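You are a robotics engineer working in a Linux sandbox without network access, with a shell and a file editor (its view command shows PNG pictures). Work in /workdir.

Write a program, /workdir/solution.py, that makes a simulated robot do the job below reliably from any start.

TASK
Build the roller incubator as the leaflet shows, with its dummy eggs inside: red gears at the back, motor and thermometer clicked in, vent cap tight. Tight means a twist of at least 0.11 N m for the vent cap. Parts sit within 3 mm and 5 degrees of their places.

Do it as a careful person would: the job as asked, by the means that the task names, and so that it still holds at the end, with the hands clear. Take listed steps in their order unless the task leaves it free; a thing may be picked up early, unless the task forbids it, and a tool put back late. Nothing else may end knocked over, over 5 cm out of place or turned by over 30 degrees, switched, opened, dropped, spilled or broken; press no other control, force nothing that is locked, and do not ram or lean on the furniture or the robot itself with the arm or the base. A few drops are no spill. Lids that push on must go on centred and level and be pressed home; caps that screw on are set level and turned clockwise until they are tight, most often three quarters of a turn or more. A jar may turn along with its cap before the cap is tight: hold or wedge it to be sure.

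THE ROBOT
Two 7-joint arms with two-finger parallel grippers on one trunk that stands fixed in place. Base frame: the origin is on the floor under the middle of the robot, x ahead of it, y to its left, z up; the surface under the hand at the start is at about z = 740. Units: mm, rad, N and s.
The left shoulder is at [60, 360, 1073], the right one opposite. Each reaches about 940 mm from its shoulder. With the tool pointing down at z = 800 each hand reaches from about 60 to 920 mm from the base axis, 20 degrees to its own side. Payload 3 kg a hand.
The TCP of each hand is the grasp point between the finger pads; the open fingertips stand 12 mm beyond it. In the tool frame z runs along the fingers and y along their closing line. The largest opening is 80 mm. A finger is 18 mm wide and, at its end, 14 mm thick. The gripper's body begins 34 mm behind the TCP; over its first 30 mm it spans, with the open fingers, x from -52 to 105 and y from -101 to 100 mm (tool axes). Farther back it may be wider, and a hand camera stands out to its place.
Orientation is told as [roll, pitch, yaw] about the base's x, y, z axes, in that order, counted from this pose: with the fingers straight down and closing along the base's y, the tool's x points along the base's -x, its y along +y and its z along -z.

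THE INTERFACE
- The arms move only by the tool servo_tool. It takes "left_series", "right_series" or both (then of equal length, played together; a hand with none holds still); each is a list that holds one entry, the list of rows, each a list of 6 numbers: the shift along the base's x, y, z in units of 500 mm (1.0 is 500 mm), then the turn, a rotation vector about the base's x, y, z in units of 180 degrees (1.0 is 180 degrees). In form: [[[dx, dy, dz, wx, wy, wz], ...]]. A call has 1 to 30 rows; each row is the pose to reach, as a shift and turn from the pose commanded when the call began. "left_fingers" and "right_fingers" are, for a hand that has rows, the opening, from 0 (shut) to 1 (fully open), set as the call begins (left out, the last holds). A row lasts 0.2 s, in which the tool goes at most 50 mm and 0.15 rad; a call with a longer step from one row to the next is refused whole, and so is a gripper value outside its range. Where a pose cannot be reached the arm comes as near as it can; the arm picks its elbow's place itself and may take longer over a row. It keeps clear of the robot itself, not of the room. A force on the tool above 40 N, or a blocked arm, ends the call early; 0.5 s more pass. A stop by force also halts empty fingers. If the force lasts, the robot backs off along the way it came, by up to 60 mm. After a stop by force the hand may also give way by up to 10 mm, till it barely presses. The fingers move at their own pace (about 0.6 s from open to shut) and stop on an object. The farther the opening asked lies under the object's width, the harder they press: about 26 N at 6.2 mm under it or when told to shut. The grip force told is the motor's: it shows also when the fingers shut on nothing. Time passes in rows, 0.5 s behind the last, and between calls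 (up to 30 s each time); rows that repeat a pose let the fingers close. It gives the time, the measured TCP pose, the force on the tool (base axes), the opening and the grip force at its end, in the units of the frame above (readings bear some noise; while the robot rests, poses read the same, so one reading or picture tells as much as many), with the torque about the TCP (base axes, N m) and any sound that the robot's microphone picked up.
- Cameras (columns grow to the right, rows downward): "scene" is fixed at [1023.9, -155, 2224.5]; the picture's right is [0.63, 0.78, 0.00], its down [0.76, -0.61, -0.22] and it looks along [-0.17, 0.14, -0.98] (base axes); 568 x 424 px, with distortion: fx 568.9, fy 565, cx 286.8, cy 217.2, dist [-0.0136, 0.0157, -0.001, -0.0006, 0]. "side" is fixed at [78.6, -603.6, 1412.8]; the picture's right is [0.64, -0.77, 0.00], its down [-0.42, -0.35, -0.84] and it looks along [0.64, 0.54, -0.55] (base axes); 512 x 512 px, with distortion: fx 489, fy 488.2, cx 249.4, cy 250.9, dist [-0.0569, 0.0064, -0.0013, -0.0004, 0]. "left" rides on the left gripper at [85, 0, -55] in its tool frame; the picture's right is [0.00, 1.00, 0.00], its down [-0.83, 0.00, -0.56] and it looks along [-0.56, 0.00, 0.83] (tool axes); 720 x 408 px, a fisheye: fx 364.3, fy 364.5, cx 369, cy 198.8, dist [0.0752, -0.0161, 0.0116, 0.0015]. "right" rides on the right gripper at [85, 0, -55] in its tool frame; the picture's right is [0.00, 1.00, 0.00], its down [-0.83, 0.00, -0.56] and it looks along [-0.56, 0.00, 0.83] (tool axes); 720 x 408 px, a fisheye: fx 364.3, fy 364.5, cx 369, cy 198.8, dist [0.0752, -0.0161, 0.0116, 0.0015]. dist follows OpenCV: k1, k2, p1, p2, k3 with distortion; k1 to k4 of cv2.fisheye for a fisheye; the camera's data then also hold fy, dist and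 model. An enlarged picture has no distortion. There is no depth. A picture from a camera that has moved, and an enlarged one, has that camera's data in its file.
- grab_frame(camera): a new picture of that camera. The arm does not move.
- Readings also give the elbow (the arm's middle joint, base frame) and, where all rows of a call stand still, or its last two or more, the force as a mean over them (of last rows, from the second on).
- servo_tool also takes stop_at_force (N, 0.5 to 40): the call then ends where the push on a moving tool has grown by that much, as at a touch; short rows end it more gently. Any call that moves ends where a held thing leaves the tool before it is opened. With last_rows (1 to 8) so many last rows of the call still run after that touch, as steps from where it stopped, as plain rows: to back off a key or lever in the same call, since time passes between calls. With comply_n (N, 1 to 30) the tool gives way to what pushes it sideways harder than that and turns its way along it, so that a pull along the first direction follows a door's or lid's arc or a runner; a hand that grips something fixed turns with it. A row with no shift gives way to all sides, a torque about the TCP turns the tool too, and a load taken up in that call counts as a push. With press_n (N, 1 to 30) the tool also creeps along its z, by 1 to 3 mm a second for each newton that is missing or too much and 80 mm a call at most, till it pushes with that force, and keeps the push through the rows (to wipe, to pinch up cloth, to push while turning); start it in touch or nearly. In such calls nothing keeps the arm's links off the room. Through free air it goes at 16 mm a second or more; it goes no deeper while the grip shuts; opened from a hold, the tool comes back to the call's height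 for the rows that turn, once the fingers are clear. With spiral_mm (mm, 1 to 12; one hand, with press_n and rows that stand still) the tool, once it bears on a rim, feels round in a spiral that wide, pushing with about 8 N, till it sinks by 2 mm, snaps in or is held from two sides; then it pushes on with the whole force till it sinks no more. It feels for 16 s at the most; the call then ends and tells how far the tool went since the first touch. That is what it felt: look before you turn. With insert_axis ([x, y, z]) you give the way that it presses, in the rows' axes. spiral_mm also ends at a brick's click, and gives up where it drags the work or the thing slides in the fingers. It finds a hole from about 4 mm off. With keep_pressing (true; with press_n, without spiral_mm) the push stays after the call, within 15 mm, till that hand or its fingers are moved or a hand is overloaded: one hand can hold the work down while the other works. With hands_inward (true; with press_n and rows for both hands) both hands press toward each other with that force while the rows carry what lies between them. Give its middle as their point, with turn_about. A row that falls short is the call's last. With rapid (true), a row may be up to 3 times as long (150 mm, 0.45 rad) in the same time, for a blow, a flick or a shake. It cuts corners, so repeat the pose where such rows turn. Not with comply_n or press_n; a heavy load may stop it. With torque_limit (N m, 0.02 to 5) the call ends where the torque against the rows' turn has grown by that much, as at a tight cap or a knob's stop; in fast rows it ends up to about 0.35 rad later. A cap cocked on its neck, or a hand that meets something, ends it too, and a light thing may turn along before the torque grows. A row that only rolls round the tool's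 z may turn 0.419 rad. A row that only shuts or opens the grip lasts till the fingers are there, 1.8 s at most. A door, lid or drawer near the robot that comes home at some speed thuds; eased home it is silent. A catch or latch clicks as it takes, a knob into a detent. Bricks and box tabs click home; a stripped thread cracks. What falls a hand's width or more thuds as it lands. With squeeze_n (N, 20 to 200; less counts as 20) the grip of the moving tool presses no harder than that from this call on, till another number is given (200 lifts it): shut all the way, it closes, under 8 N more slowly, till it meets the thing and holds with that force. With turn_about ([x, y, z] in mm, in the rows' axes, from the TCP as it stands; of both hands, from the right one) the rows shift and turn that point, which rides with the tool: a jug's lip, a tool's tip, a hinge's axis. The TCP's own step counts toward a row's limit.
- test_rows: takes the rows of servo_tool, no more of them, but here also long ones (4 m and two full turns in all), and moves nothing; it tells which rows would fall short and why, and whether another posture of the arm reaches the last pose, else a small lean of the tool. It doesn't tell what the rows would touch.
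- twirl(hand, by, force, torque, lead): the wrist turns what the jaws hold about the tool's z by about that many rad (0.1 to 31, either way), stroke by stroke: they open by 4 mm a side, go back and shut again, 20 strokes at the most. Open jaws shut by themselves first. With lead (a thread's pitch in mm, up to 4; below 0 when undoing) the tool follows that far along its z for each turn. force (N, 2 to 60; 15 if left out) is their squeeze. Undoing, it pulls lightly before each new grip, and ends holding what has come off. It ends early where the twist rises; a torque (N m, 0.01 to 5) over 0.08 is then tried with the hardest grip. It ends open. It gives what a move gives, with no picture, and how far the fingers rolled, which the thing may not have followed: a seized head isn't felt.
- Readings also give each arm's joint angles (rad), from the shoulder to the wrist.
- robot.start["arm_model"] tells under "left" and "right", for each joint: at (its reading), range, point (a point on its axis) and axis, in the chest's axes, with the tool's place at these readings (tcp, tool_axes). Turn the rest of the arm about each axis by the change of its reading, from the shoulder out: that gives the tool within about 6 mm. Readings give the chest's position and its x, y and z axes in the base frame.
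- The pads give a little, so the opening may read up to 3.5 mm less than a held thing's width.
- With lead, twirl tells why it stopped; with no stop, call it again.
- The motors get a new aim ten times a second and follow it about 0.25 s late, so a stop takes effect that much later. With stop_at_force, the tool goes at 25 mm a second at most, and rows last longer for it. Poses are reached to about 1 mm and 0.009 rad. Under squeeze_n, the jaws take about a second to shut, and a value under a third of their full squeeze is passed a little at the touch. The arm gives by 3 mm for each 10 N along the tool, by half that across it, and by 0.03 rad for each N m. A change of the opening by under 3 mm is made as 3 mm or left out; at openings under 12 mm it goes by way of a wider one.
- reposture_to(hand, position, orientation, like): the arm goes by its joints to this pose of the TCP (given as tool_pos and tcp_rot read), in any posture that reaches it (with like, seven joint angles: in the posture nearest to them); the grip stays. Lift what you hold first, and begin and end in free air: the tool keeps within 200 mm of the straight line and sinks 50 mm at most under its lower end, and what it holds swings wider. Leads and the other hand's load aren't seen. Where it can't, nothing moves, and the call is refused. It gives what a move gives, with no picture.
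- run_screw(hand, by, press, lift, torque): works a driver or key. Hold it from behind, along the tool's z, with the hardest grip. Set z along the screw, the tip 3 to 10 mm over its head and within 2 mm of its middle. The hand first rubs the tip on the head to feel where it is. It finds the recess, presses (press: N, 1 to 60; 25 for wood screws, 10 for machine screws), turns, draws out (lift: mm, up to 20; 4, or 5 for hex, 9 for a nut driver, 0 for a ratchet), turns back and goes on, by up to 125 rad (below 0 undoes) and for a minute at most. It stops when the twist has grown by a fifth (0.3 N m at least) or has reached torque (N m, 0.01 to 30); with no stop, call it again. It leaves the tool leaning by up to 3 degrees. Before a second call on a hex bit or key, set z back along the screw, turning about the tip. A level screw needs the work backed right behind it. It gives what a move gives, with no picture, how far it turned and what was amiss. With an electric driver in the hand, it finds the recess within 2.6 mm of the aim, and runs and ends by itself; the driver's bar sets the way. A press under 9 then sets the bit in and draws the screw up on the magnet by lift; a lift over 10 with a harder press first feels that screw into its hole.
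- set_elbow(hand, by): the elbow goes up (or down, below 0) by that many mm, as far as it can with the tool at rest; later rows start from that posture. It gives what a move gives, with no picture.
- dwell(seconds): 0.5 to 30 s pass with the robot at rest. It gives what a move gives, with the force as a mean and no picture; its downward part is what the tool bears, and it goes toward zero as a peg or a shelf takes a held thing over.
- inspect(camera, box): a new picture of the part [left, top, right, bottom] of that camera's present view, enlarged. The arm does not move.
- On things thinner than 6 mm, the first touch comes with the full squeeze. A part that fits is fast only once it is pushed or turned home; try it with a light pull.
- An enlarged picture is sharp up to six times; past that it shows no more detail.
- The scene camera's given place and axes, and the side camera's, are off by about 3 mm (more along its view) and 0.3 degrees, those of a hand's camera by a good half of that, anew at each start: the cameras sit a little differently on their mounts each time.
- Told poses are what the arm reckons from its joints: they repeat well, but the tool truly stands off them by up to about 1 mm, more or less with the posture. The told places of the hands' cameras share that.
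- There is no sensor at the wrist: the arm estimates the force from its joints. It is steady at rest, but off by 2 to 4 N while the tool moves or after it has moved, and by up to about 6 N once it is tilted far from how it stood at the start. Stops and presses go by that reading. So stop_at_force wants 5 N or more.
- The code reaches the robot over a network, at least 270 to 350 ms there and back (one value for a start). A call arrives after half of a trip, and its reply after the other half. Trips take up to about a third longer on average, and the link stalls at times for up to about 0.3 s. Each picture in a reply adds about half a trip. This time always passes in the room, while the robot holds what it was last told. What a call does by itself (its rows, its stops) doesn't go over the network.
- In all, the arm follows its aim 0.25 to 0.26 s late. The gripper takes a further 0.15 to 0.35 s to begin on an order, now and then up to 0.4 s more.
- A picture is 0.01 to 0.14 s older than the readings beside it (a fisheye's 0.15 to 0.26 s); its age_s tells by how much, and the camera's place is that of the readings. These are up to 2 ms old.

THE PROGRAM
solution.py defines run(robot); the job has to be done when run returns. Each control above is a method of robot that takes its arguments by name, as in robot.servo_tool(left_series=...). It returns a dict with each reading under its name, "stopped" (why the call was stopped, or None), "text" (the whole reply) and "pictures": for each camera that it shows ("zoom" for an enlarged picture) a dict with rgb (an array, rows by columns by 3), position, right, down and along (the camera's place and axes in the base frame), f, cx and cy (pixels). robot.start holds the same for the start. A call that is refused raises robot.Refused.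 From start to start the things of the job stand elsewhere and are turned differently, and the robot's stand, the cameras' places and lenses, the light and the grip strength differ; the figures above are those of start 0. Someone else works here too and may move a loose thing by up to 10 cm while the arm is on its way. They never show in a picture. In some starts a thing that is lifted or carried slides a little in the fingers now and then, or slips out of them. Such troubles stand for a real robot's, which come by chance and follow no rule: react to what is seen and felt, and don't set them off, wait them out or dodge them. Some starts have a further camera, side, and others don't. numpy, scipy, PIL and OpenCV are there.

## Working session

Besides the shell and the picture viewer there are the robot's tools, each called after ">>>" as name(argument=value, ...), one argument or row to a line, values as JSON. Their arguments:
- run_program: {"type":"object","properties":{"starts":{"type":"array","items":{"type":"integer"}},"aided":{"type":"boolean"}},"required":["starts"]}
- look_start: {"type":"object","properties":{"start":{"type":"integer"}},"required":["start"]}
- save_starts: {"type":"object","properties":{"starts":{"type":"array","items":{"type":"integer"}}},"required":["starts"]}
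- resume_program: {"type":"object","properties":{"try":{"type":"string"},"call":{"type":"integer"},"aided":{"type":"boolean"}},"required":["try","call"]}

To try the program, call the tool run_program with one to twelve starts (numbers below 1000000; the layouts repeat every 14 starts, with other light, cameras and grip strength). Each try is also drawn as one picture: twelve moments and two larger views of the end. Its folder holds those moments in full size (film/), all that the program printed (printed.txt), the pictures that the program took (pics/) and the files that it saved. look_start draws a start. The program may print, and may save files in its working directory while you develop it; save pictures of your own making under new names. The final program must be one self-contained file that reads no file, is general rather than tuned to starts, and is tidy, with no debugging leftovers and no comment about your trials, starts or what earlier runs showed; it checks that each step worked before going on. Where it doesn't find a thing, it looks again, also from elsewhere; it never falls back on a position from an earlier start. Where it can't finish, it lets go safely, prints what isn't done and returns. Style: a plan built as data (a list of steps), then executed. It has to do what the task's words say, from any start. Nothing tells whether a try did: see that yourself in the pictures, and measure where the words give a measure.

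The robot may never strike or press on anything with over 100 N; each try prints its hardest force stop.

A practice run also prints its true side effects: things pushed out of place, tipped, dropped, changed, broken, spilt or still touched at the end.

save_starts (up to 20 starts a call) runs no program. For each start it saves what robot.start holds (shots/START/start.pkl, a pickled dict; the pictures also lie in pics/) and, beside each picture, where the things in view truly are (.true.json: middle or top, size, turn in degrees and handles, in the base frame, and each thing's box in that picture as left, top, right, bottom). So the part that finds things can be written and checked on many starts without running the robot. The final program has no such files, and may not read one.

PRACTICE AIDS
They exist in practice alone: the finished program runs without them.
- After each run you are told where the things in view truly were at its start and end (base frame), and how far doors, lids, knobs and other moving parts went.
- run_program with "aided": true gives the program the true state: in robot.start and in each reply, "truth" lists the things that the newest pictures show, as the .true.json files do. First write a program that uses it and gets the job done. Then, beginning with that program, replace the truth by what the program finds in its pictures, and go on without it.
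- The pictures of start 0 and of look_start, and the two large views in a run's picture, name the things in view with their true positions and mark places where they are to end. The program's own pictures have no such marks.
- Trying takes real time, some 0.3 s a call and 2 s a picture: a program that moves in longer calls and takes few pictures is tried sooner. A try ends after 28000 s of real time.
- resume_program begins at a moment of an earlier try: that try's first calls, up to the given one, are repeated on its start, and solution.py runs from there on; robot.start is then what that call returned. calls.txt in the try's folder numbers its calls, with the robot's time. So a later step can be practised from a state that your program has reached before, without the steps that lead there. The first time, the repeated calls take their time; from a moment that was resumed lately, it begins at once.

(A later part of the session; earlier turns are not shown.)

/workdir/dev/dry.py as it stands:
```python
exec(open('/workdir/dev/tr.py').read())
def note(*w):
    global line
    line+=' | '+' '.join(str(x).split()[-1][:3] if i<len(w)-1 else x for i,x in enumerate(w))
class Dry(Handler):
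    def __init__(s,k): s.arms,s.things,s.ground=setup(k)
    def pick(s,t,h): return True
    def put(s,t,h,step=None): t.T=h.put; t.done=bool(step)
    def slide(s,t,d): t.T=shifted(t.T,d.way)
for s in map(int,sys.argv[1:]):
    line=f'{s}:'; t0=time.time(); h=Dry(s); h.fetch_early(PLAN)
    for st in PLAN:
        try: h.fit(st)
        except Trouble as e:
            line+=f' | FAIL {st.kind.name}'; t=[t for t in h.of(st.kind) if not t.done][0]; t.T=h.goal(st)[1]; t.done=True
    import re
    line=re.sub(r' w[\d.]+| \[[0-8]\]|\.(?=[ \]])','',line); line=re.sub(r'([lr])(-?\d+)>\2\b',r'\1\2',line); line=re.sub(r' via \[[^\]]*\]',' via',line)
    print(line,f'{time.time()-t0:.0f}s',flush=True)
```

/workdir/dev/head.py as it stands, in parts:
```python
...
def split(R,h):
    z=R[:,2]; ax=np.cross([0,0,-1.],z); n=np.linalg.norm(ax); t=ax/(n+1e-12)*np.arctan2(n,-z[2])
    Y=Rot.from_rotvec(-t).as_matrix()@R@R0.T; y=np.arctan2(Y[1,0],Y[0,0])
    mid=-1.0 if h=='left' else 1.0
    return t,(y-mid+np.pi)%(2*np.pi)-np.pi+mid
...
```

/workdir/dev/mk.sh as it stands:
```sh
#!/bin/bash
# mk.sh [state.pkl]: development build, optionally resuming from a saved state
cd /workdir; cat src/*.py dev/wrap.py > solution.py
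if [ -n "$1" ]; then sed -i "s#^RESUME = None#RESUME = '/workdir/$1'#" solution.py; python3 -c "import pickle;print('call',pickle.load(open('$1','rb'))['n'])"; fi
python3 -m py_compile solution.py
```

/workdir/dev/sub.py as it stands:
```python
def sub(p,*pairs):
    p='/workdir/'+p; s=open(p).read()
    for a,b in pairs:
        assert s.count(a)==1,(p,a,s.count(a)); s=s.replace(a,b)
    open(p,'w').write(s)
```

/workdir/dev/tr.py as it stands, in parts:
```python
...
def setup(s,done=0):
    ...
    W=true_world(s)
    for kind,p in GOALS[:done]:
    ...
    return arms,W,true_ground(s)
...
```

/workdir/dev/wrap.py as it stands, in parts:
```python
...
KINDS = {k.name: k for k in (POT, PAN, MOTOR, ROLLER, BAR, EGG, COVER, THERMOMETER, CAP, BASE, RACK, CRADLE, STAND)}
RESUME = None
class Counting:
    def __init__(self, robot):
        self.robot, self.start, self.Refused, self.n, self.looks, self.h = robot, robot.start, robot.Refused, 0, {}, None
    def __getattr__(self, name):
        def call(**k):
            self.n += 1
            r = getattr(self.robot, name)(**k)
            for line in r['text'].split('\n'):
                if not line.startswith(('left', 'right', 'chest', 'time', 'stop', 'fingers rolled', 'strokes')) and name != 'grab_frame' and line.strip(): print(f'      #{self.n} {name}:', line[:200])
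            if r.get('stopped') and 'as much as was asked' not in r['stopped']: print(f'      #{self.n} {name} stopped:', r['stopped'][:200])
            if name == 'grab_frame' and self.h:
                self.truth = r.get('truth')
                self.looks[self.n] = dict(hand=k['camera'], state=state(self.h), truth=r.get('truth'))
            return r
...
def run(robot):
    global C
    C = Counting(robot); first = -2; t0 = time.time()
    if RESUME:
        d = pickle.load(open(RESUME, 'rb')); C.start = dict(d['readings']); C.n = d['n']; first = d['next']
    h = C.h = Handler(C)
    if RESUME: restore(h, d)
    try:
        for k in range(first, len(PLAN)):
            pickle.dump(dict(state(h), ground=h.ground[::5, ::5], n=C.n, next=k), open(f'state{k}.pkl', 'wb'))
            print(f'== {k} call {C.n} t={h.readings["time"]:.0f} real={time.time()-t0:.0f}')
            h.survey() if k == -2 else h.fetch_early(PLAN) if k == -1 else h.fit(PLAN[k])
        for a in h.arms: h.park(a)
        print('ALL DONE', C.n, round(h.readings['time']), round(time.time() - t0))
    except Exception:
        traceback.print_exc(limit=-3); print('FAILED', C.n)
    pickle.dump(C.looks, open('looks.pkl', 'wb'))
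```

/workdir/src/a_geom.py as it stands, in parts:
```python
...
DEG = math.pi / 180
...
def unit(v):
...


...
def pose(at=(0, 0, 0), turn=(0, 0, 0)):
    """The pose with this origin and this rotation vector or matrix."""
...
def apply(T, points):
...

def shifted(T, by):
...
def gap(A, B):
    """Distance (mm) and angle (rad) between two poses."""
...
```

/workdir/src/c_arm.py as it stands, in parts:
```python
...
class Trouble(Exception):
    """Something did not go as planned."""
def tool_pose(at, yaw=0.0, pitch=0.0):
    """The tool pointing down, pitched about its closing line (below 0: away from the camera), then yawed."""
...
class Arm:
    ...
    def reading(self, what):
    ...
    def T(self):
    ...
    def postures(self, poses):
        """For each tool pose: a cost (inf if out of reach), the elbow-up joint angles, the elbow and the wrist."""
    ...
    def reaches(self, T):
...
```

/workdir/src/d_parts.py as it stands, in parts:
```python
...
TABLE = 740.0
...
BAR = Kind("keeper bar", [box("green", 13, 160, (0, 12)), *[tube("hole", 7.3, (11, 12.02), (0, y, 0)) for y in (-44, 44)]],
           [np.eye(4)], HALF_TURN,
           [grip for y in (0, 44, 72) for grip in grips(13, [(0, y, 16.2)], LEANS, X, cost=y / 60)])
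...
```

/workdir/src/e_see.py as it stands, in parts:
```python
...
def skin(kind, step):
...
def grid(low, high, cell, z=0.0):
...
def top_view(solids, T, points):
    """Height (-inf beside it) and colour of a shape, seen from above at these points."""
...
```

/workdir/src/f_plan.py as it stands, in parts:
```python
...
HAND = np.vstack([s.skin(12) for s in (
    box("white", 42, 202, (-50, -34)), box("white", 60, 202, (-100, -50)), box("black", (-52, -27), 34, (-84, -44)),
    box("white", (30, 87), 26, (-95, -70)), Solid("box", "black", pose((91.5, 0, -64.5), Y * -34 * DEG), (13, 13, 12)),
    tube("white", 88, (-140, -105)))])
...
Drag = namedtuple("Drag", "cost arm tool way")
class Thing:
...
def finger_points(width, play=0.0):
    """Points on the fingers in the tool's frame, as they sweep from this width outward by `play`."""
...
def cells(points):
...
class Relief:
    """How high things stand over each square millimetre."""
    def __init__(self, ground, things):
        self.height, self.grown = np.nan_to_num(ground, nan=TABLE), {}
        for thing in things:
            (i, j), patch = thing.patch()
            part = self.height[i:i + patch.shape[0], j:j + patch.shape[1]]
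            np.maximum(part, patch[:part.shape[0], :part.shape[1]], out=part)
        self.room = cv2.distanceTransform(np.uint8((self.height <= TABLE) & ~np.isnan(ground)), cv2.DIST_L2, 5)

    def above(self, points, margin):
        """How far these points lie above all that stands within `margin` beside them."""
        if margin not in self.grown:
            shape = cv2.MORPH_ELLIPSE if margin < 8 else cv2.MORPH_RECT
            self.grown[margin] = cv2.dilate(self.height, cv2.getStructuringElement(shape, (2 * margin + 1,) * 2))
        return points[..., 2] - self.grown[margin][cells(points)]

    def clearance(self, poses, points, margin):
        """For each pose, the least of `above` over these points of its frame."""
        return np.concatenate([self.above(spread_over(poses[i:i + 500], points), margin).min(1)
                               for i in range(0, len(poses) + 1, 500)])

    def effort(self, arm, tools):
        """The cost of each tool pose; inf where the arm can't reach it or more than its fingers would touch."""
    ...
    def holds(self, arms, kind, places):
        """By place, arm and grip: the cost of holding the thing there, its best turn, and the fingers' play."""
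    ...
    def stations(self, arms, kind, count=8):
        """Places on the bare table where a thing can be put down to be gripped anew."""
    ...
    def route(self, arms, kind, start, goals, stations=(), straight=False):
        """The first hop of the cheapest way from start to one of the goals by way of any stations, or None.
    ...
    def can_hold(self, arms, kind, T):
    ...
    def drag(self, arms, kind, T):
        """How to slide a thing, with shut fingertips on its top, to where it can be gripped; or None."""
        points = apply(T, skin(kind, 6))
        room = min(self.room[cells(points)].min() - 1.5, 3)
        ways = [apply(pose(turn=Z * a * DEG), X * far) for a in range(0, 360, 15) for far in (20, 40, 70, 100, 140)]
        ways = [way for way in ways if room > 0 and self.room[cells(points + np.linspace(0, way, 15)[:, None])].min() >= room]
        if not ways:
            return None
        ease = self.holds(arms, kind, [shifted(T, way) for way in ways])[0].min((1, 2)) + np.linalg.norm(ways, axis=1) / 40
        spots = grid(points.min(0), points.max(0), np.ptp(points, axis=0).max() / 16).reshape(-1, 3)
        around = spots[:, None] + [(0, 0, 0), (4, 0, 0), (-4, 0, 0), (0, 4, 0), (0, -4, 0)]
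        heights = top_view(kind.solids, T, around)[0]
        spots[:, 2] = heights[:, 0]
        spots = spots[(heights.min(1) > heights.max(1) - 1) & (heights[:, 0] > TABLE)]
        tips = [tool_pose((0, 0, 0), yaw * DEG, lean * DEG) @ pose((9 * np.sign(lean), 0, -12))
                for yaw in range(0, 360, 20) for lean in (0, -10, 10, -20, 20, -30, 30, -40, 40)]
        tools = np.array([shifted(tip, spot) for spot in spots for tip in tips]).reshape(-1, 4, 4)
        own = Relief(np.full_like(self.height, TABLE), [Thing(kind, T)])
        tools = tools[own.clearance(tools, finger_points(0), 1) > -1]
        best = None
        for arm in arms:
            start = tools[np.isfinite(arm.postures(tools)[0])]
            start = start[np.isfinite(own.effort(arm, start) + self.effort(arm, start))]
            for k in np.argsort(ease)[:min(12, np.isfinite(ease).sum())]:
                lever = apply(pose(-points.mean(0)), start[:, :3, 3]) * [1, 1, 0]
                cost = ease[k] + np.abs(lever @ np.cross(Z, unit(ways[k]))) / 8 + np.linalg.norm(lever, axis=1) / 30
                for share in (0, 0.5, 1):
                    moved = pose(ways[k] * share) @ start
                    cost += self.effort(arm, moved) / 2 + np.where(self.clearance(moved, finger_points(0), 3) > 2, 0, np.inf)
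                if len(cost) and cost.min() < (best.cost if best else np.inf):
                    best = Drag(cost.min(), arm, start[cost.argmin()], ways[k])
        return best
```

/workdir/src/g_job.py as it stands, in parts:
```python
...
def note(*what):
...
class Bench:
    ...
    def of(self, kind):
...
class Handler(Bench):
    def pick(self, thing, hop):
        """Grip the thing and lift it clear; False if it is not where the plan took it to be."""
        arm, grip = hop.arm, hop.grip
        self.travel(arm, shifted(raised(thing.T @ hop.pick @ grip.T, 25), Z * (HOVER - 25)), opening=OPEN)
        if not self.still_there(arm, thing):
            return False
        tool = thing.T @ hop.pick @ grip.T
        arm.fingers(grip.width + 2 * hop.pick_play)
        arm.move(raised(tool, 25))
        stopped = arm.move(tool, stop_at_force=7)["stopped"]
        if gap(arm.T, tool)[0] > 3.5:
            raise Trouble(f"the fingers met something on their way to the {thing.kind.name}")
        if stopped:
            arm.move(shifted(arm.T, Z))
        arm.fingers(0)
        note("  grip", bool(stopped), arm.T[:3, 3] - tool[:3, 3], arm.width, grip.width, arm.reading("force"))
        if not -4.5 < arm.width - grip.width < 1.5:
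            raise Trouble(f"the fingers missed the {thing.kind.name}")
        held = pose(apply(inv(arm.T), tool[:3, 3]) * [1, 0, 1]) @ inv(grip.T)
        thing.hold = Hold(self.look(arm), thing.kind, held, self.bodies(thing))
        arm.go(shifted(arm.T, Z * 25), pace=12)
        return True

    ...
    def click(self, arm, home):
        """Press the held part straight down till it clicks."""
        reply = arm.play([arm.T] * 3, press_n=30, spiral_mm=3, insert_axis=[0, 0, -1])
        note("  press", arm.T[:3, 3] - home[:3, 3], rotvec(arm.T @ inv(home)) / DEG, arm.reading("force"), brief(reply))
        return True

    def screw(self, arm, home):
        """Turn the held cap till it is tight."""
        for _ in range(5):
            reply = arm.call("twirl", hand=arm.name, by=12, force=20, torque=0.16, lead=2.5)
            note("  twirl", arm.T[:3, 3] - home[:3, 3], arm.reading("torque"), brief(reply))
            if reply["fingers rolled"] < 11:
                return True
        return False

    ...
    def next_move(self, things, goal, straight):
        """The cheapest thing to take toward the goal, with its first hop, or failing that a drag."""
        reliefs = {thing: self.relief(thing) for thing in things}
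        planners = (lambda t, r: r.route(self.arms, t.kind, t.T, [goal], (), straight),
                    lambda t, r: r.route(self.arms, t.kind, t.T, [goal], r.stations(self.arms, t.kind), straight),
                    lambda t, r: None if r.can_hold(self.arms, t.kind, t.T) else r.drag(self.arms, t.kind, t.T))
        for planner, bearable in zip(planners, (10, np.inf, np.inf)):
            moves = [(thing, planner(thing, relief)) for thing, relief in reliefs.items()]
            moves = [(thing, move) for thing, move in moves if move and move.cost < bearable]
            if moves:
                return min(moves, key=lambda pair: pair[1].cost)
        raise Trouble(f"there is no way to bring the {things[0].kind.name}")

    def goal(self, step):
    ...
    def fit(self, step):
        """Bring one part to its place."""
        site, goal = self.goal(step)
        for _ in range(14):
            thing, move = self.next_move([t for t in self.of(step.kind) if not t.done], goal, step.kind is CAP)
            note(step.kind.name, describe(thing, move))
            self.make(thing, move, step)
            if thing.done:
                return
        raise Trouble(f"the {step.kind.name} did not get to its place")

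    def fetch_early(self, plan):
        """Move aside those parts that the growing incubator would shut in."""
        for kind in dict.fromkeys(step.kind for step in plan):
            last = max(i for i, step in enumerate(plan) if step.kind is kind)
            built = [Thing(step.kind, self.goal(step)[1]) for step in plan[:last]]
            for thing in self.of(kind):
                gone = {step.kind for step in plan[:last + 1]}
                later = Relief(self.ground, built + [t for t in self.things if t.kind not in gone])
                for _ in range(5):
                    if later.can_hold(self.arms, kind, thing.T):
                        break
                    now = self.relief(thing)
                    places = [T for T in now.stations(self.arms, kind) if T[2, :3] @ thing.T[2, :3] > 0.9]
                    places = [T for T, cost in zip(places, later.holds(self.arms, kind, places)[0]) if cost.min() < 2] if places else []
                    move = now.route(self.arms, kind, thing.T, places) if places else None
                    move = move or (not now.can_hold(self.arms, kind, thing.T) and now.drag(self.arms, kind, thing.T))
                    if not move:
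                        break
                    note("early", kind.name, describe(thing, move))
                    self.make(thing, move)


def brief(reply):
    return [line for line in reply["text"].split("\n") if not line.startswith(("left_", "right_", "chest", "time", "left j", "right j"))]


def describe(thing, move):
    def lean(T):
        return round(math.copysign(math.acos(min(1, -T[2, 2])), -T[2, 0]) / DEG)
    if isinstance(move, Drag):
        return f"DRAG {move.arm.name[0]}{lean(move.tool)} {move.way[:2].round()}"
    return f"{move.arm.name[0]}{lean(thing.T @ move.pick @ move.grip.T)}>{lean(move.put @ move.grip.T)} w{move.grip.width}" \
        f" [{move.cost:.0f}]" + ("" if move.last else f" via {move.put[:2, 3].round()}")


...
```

```bash
cd /workdir; export OMP_NUM_THREADS=1 OPENBLAS_NUM_THREADS=1; cat > /tmp/t9.py <<'E'
exec(open('/workdir/dev/tr.py').read())
arms,W,g=setup(4,7)
B=[w for w in W if w.kind is BAR]; B[1].T=W[0].T@pose((68,26,85)); w=B[0]
R=Relief(g,[q for q in W if q is not w]); T=w.T; kind=BAR; self=R
points = apply(T, skin(kind, 6)); room = min(self.room[cells(points)].min() - 1.5, 3); print(room)
ways = [apply(pose(turn=Z * a * DEG), X * far) for a in range(0, 360, 15) for far in (20, 40, 70, 100, 140)]
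ways = [way for way in ways if room > 0 and self.room[cells(points + np.linspace(0, way, 15)[:, None])].min() >= room]
ease = self.holds(arms, kind, [shifted(T, way) for way in ways])[0].min((1, 2))
print([(w[:2].round(),e.round(1)) for w,e in zip(ways,ease) if np.isfinite(e)])
tips = [(yaw,lean,tool_pose((0, 0, 0), yaw * DEG, lean * DEG) @ pose((9 * np.sign(lean), 0, -12))) for yaw in range(0, 360, 20) for lean in (0, -10, 10, -20, 20, -30, 30, -40, 40)]
out=[]
for yaw,lean,t in tips:
    t=shifted(t,T[:3,3]+Z*12); out.append((R.clearance(t[None],HAND,5)[0].round(1),R.clearance(t[None],finger_points(0),3)[0].round(1),yaw,lean,[a.reaches(t) for a in arms],R.effort(arms[0],t[None])[0]))
for o in sorted(out,key=lambda o:-o[0])[:8]: print(*o)
E
python3 /tmp/t9.py
```

```text
3
[(array([-10.,  39.]), np.float64(3.5)), (array([-20.,  35.]), np.float64(1.5)), (array([-28.,  28.]), np.float64(1.3)), (array([-49.,  49.]), np.float64(1.6)), (array([-71.,  71.]), np.float64(0.3)), (array([-61.,  35.]), np.float64(0.5)), (array([-87.,  50.]), np.float64(0.3)), (array([-68.,  18.]), np.float64(1.6)), (array([-87., -50.]), np.float64(0.9)), (array([ -70., -121.]), np.float64(0.3)), (array([-26., -97.]), np.float64(1.7)), (array([ -36., -135.]), np.float64(0.1)), (array([  -0., -140.]), np.float64(0.1))]
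27.3 -16.4 180 40 [False, True] inf
23.7 -28.5 180 30 [True, True] 0.5432956417184798
20.1 -28.5 0 -30 [True, True] 1.276579446677536
13.5 -31.3 180 20 [True, True] 0.38512584378586645
10.3 -25.9 160 40 [False, True] inf
10.3 -25.9 200 40 [True, True] 1.601350621666998
6.8 -28.5 160 30 [True, True] 2.1662745481366623
6.8 -28.5 340 -30 [True, True] 1.8625868909691383
```

```bash
cd /workdir; export OMP_NUM_THREADS=1 OPENBLAS_NUM_THREADS=1; cat > /tmp/e.py <<'E'
exec(open('/workdir/dev/sub.py').read())
sub('src/f_plan.py',('''        spots = grid(points.min(0), points.max(0), np.ptp(points, axis=0).max() / 16).reshape(-1, 3)
        around = spots[:, None] + [(0, 0, 0), (4, 0, 0), (-4, 0, 0), (0, 4, 0), (0, -4, 0)]
        heights = top_view(kind.solids, T, around)[0]
''','''        local = skin(kind, 6)
        lattice = np.stack(np.meshgrid(*np.linspace(local.min(0) + 2.7, local.max(0) - 2.7, 5).T), -1).reshape(-1, 3)
        spots = np.unique(np.round(apply(T, lattice) * [1, 1, 0], 1), axis=0)
        heights = top_view(kind.solids, T, spots[:, None] + 2 * np.array([0 * X, X, -X, Y, -Y]))[0]
'''),('''        tools = np.array([shifted(tip, spot) for spot in spots for tip in tips]).reshape(-1, 4, 4)
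        own = Relief(np.full_like(self.height, TABLE), [Thing(kind, T)])
        tools = tools[own.clearance(tools, finger_points(0), 1) > -1]
        best = None
        for arm in arms:
            start = tools[np.isfinite(arm.postures(tools)[0])]
            start = start[np.isfinite(own.effort(arm, start) + self.effort(arm, start))]
            for k in np.argsort(ease)[:min(12, np.isfinite(ease).sum())]:
                lever = apply(pose(-points.mean(0)), start[:, :3, 3]) * [1, 1, 0]
                cost = ease[k] + np.abs(lever @ np.cross(Z, unit(ways[k]))) / 8 + np.linalg.norm(lever, axis=1) / 30
                for share in (0, 0.5, 1):
                    moved = pose(ways[k] * share) @ start
                    cost += self.effort(arm, moved) / 2 + np.where(self.clearance(moved, finger_points(0), 3) > 2, 0, np.inf)
                if len(cost) and cost.min() < (best.cost if best else np.inf):
                    best = Drag(cost.min(), arm, start[cost.argmin()], ways[k])
        return best''','''        tools = np.array([shifted(tip, spot) for spot in spots for tip in tips]).reshape(-1, 4, 4)
        spots, own = np.repeat(spots, len(tips), 0), Relief(np.full_like(self.height, TABLE), [Thing(kind, T)])
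        free = (own.clearance(tools, finger_points(0), 1) > -1) & (self.clearance(tools, finger_points(0), 3) > 2)
        best = None
        for arm in arms:
            fit = np.flatnonzero(free)[np.isfinite(own.effort(arm, tools[free]) + self.effort(arm, tools[free]))]
            lever = (spots[fit] - points.mean(0)) * [1, 1, 0]
            for k in np.argsort(ease)[:min(12, np.isfinite(ease).sum()) if len(fit) else 0]:
                ahead = spots[fit] + unit(ways[k]) * (spots[fit, 2:] - TABLE) * 0.45
                cost = ease[k] + np.abs(lever @ np.cross(Z, unit(ways[k]))) / 8 + np.linalg.norm(lever, axis=1) / 30
                cost[np.isinf(top_view(kind.solids, T, ahead)[0])] = np.inf
                for share in (0, 0.5, 1):
                    moved = pose(ways[k] * share) @ tools[fit]
                    cost += self.effort(arm, moved) / 2 + np.where(self.clearance(moved, finger_points(0), 3) > 2, 0, np.inf)
                if cost.min() < (best.cost if best else np.inf):
                    best = Drag(cost.min(), arm, tools[fit[cost.argmin()]], ways[k])
        return best'''))
sub('src/g_job.py',('''        raise Trouble(f"there is no way to bring the {things[0].kind.name}")
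''','''        for thing in things:
            for other in self.things:
                if other.kind.grips and not other.done and 0 < gap(other.T, thing.T)[0] < 300 \\
                        and self.relief(thing, other).can_hold(self.arms, thing.kind, thing.T):
                    move = self.aside(other, lambda places: [gap(T, thing.T)[0] > 320 for T in places])
                    if move:
                        return other, move
        raise Trouble(f"there is no way to bring the {things[0].kind.name}")

    def aside(self, thing, suit):
        """A move that takes the thing, the same side up, toward one of the free places that `suit` approves of."""
        relief = self.relief(thing)
        places = [T for T in relief.stations(self.arms, thing.kind) if T[2, :3] @ thing.T[2, :3] > 0.9]
        places = [T for T, suits in zip(places, suit(places) if places else ()) if suits]
        hop = places and relief.route(self.arms, thing.kind, thing.T, places)
        return hop._replace(last=False) if hop else relief.drag(self.arms, thing.kind, thing.T)
'''),('''                    now = self.relief(thing)
                    places = [T for T in now.stations(self.arms, kind) if T[2, :3] @ thing.T[2, :3] > 0.9]
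                    places = [T for T, cost in zip(places, later.holds(self.arms, kind, places)[0]) if cost.min() < 2] if places else []
                    move = now.route(self.arms, kind, thing.T, places) if places else None
                    move = move or (not now.can_hold(self.arms, kind, thing.T) and now.drag(self.arms, kind, thing.T))
''','''                    move = self.aside(thing, lambda places: later.holds(self.arms, kind, places)[0].min((1, 2)) < 2)
'''),('''            note(step.kind.name, describe''','''            note(thing.kind.name, describe'''),('''            if thing.done:
                return''','''            if thing.done:
                return'''))
E
python3 /tmp/e.py; (python3 dev/dry.py 1 4 6 0 > /tmp/d1.txt & python3 dev/dry.py 3 5 8 11  > /tmp/d2.txt; wait); cat /tmp/d1.txt /tmp/d2.txt
```

```text
1: | ear bar DRAG l-40 [-140    0] | pot r0 | pan l10 | mot r30>-60 | rol r10 | rol r10 | rol r14>10 | rol r0 [10] via | rol l0 | bar l30 [17] via | bar r0 [10] via | bar l20 | bar r10 | egg r-30 | egg r20 | egg r10 | cov l0 | the r30>-60 | FAIL vent cap 14s
4: | ear bar DRAG r-30 [-20  35] | ear bar DRAG l0 [-18 -68] | pot r0 | pan l10 | mot r-50>40 | rol r10 | rol r10 | rol r14>10 | rol r-10 [9] via | rol l0 | bar l-20 [11] via | bar l-30 | bar l-20 [10] via | bar l0 | egg r20 | egg r-20 | egg r5 | cov l0 | the l-60>30 [10] via | the l-50>40 | cap l0 16s
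6: | pot r0 | pan l0 | mot r30>-60 | rol r10 | rol r0 | rol r10 | rol r0 [9] via | rol l0 | bar l-30 | cov l30 via | bar l-30 [10] via | bar l0 | egg r-30 | egg r20 | egg r5 | cov l0 | the l-60>30 [10] via | the l-50>40 | cap l30 via | cap l0 11s
0: | ear bar DRAG r0 [-18  68] | pot r0 | pan l0 | mot r35>-55 | rol r10 | rol r10 | rol r14>10 | rol r0 [10] via | rol r-20 | bar l30 | bar l-20 via | bar l0 | egg r-30 | egg r-20 | egg r5 | cov l10 | the l0 via | the l-50>40 | cap l0 16s
3: | ear mot DRAG r30 [-70   0] | pot r0 | pan l0 | mot r20 [10] via | mot r-50>40 | rol r10 | rol r10 | rol r0 [9] via | rol l0 | rol r0 [11] via | rol l0 | bar l-40 | bar r0 | egg l20 | egg r-30 | egg r10 | cov l40 [11] via | cov l0 | the l-60>30 [11] via | the l-50>40 | cap l0 18s
5: | ear cov DRAG l20 [-39  10] | pot r0 | pan l30 | mot r0 [9] via | mot r-55>35 | rol r10 | rol r10 | rol r14>10 | rol r0 [9] via | rol l0 | bar l-30 | bar l10 | egg r20 | egg r-20 | egg r10 | cov l-40 [9] via | cov l0 | the l-60>30 [11] via | the l-50>40 | cap l0 11s
8: | ear bar DRAG l20 [ -0 -40] | pot r10 | pan l0 | mot r35>-55 [9] via | mot l10 | rol r20 | rol r-20 [10] | rol r0 [11] via | rol l0 | rol r-10 [12] via | rol l0 | bar l-20 | bar l-30 [10] via | bar l0 | egg l5 | egg l20 | egg r-30 | cov l30 | the l-60>30 [11] via | the l-50>40 | cap l0 24s
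11: | ear bar DRAG l0 [-26  97] | pot r-30 | pan l10 | mot r0 via | mot r-50>40 | rol r10 | rol r0 | rol r0 | rol r0 [9] via | rol r-20 | bar l-30 | bar r0 | egg r-30 | egg r10 | egg r0 | cov l10 | the l-60>30 [10] via | the l-50>40 | cap l30 [9] via | cap l0 13s
```

```bash
cd /workdir; cat > /tmp/e.py <<'E'
exec(open('/workdir/dev/sub.py').read())
sub('src/g_job.py',('''        return hop._replace(last=False) if hop else relief.drag(self.arms, thing.kind, thing.T)
''','''        if hop:
            return hop._replace(last=False)
        return None if relief.can_hold(self.arms, thing.kind, thing.T) else relief.drag(self.arms, thing.kind, thing.T)
'''),(''', arm.reading("force"), brief(reply))''',''', arm.reading("force"))'''),(''', arm.reading("torque"), brief(reply))''',''', arm.reading("torque"), reply["fingers rolled"], {k: v for k, v in reply.items() if not k.startswith(("left", "right", "chest", "text", "truth", "pict"))})'''))
s=open('src/g_job.py').read(); a=s.index('def brief('); b=s.index('def describe('); open('src/g_job.py','w').write(s[:a]+s[b:])
sub('dev/wrap.py',('RESUME = None\n','''RESUME = None
import builtins
LOG = []
def print(*what):
    LOG.append(' '.join(str(w) for w in what)); open('log.txt', 'w').write('\\n'.join(LOG) + '\\n')
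'''),("traceback.print_exc(limit=-3); print('FAILED', C.n)","print(traceback.format_exc(limit=-3)); print('FAILED', k, C.n, repr(__import__('sys').exc_info()[1])[:150])"),
("    pickle.dump(C.looks,","    builtins.print('\\n'.join(l[:110] for l in LOG if 'Trying' in l)[-500:]); builtins.print(LOG[-1])\n    pickle.dump(C.looks,"),
("if r.get('stopped') and 'as much as was asked' not in r['stopped']: print(f'      #{self.n} {name} stopped:', r['stopped'][:200])","if r.get('stopped') and 'as much as was asked' not in r['stopped']: print(f'      #{self.n} {name} stopped:', r['stopped'].split(';')[0][:200], [np.array(r[a + '_tool_pos']) for a in ('left', 'right')])"))
E
python3 /tmp/e.py; dev/mk.sh
```

```text
(no output)
```

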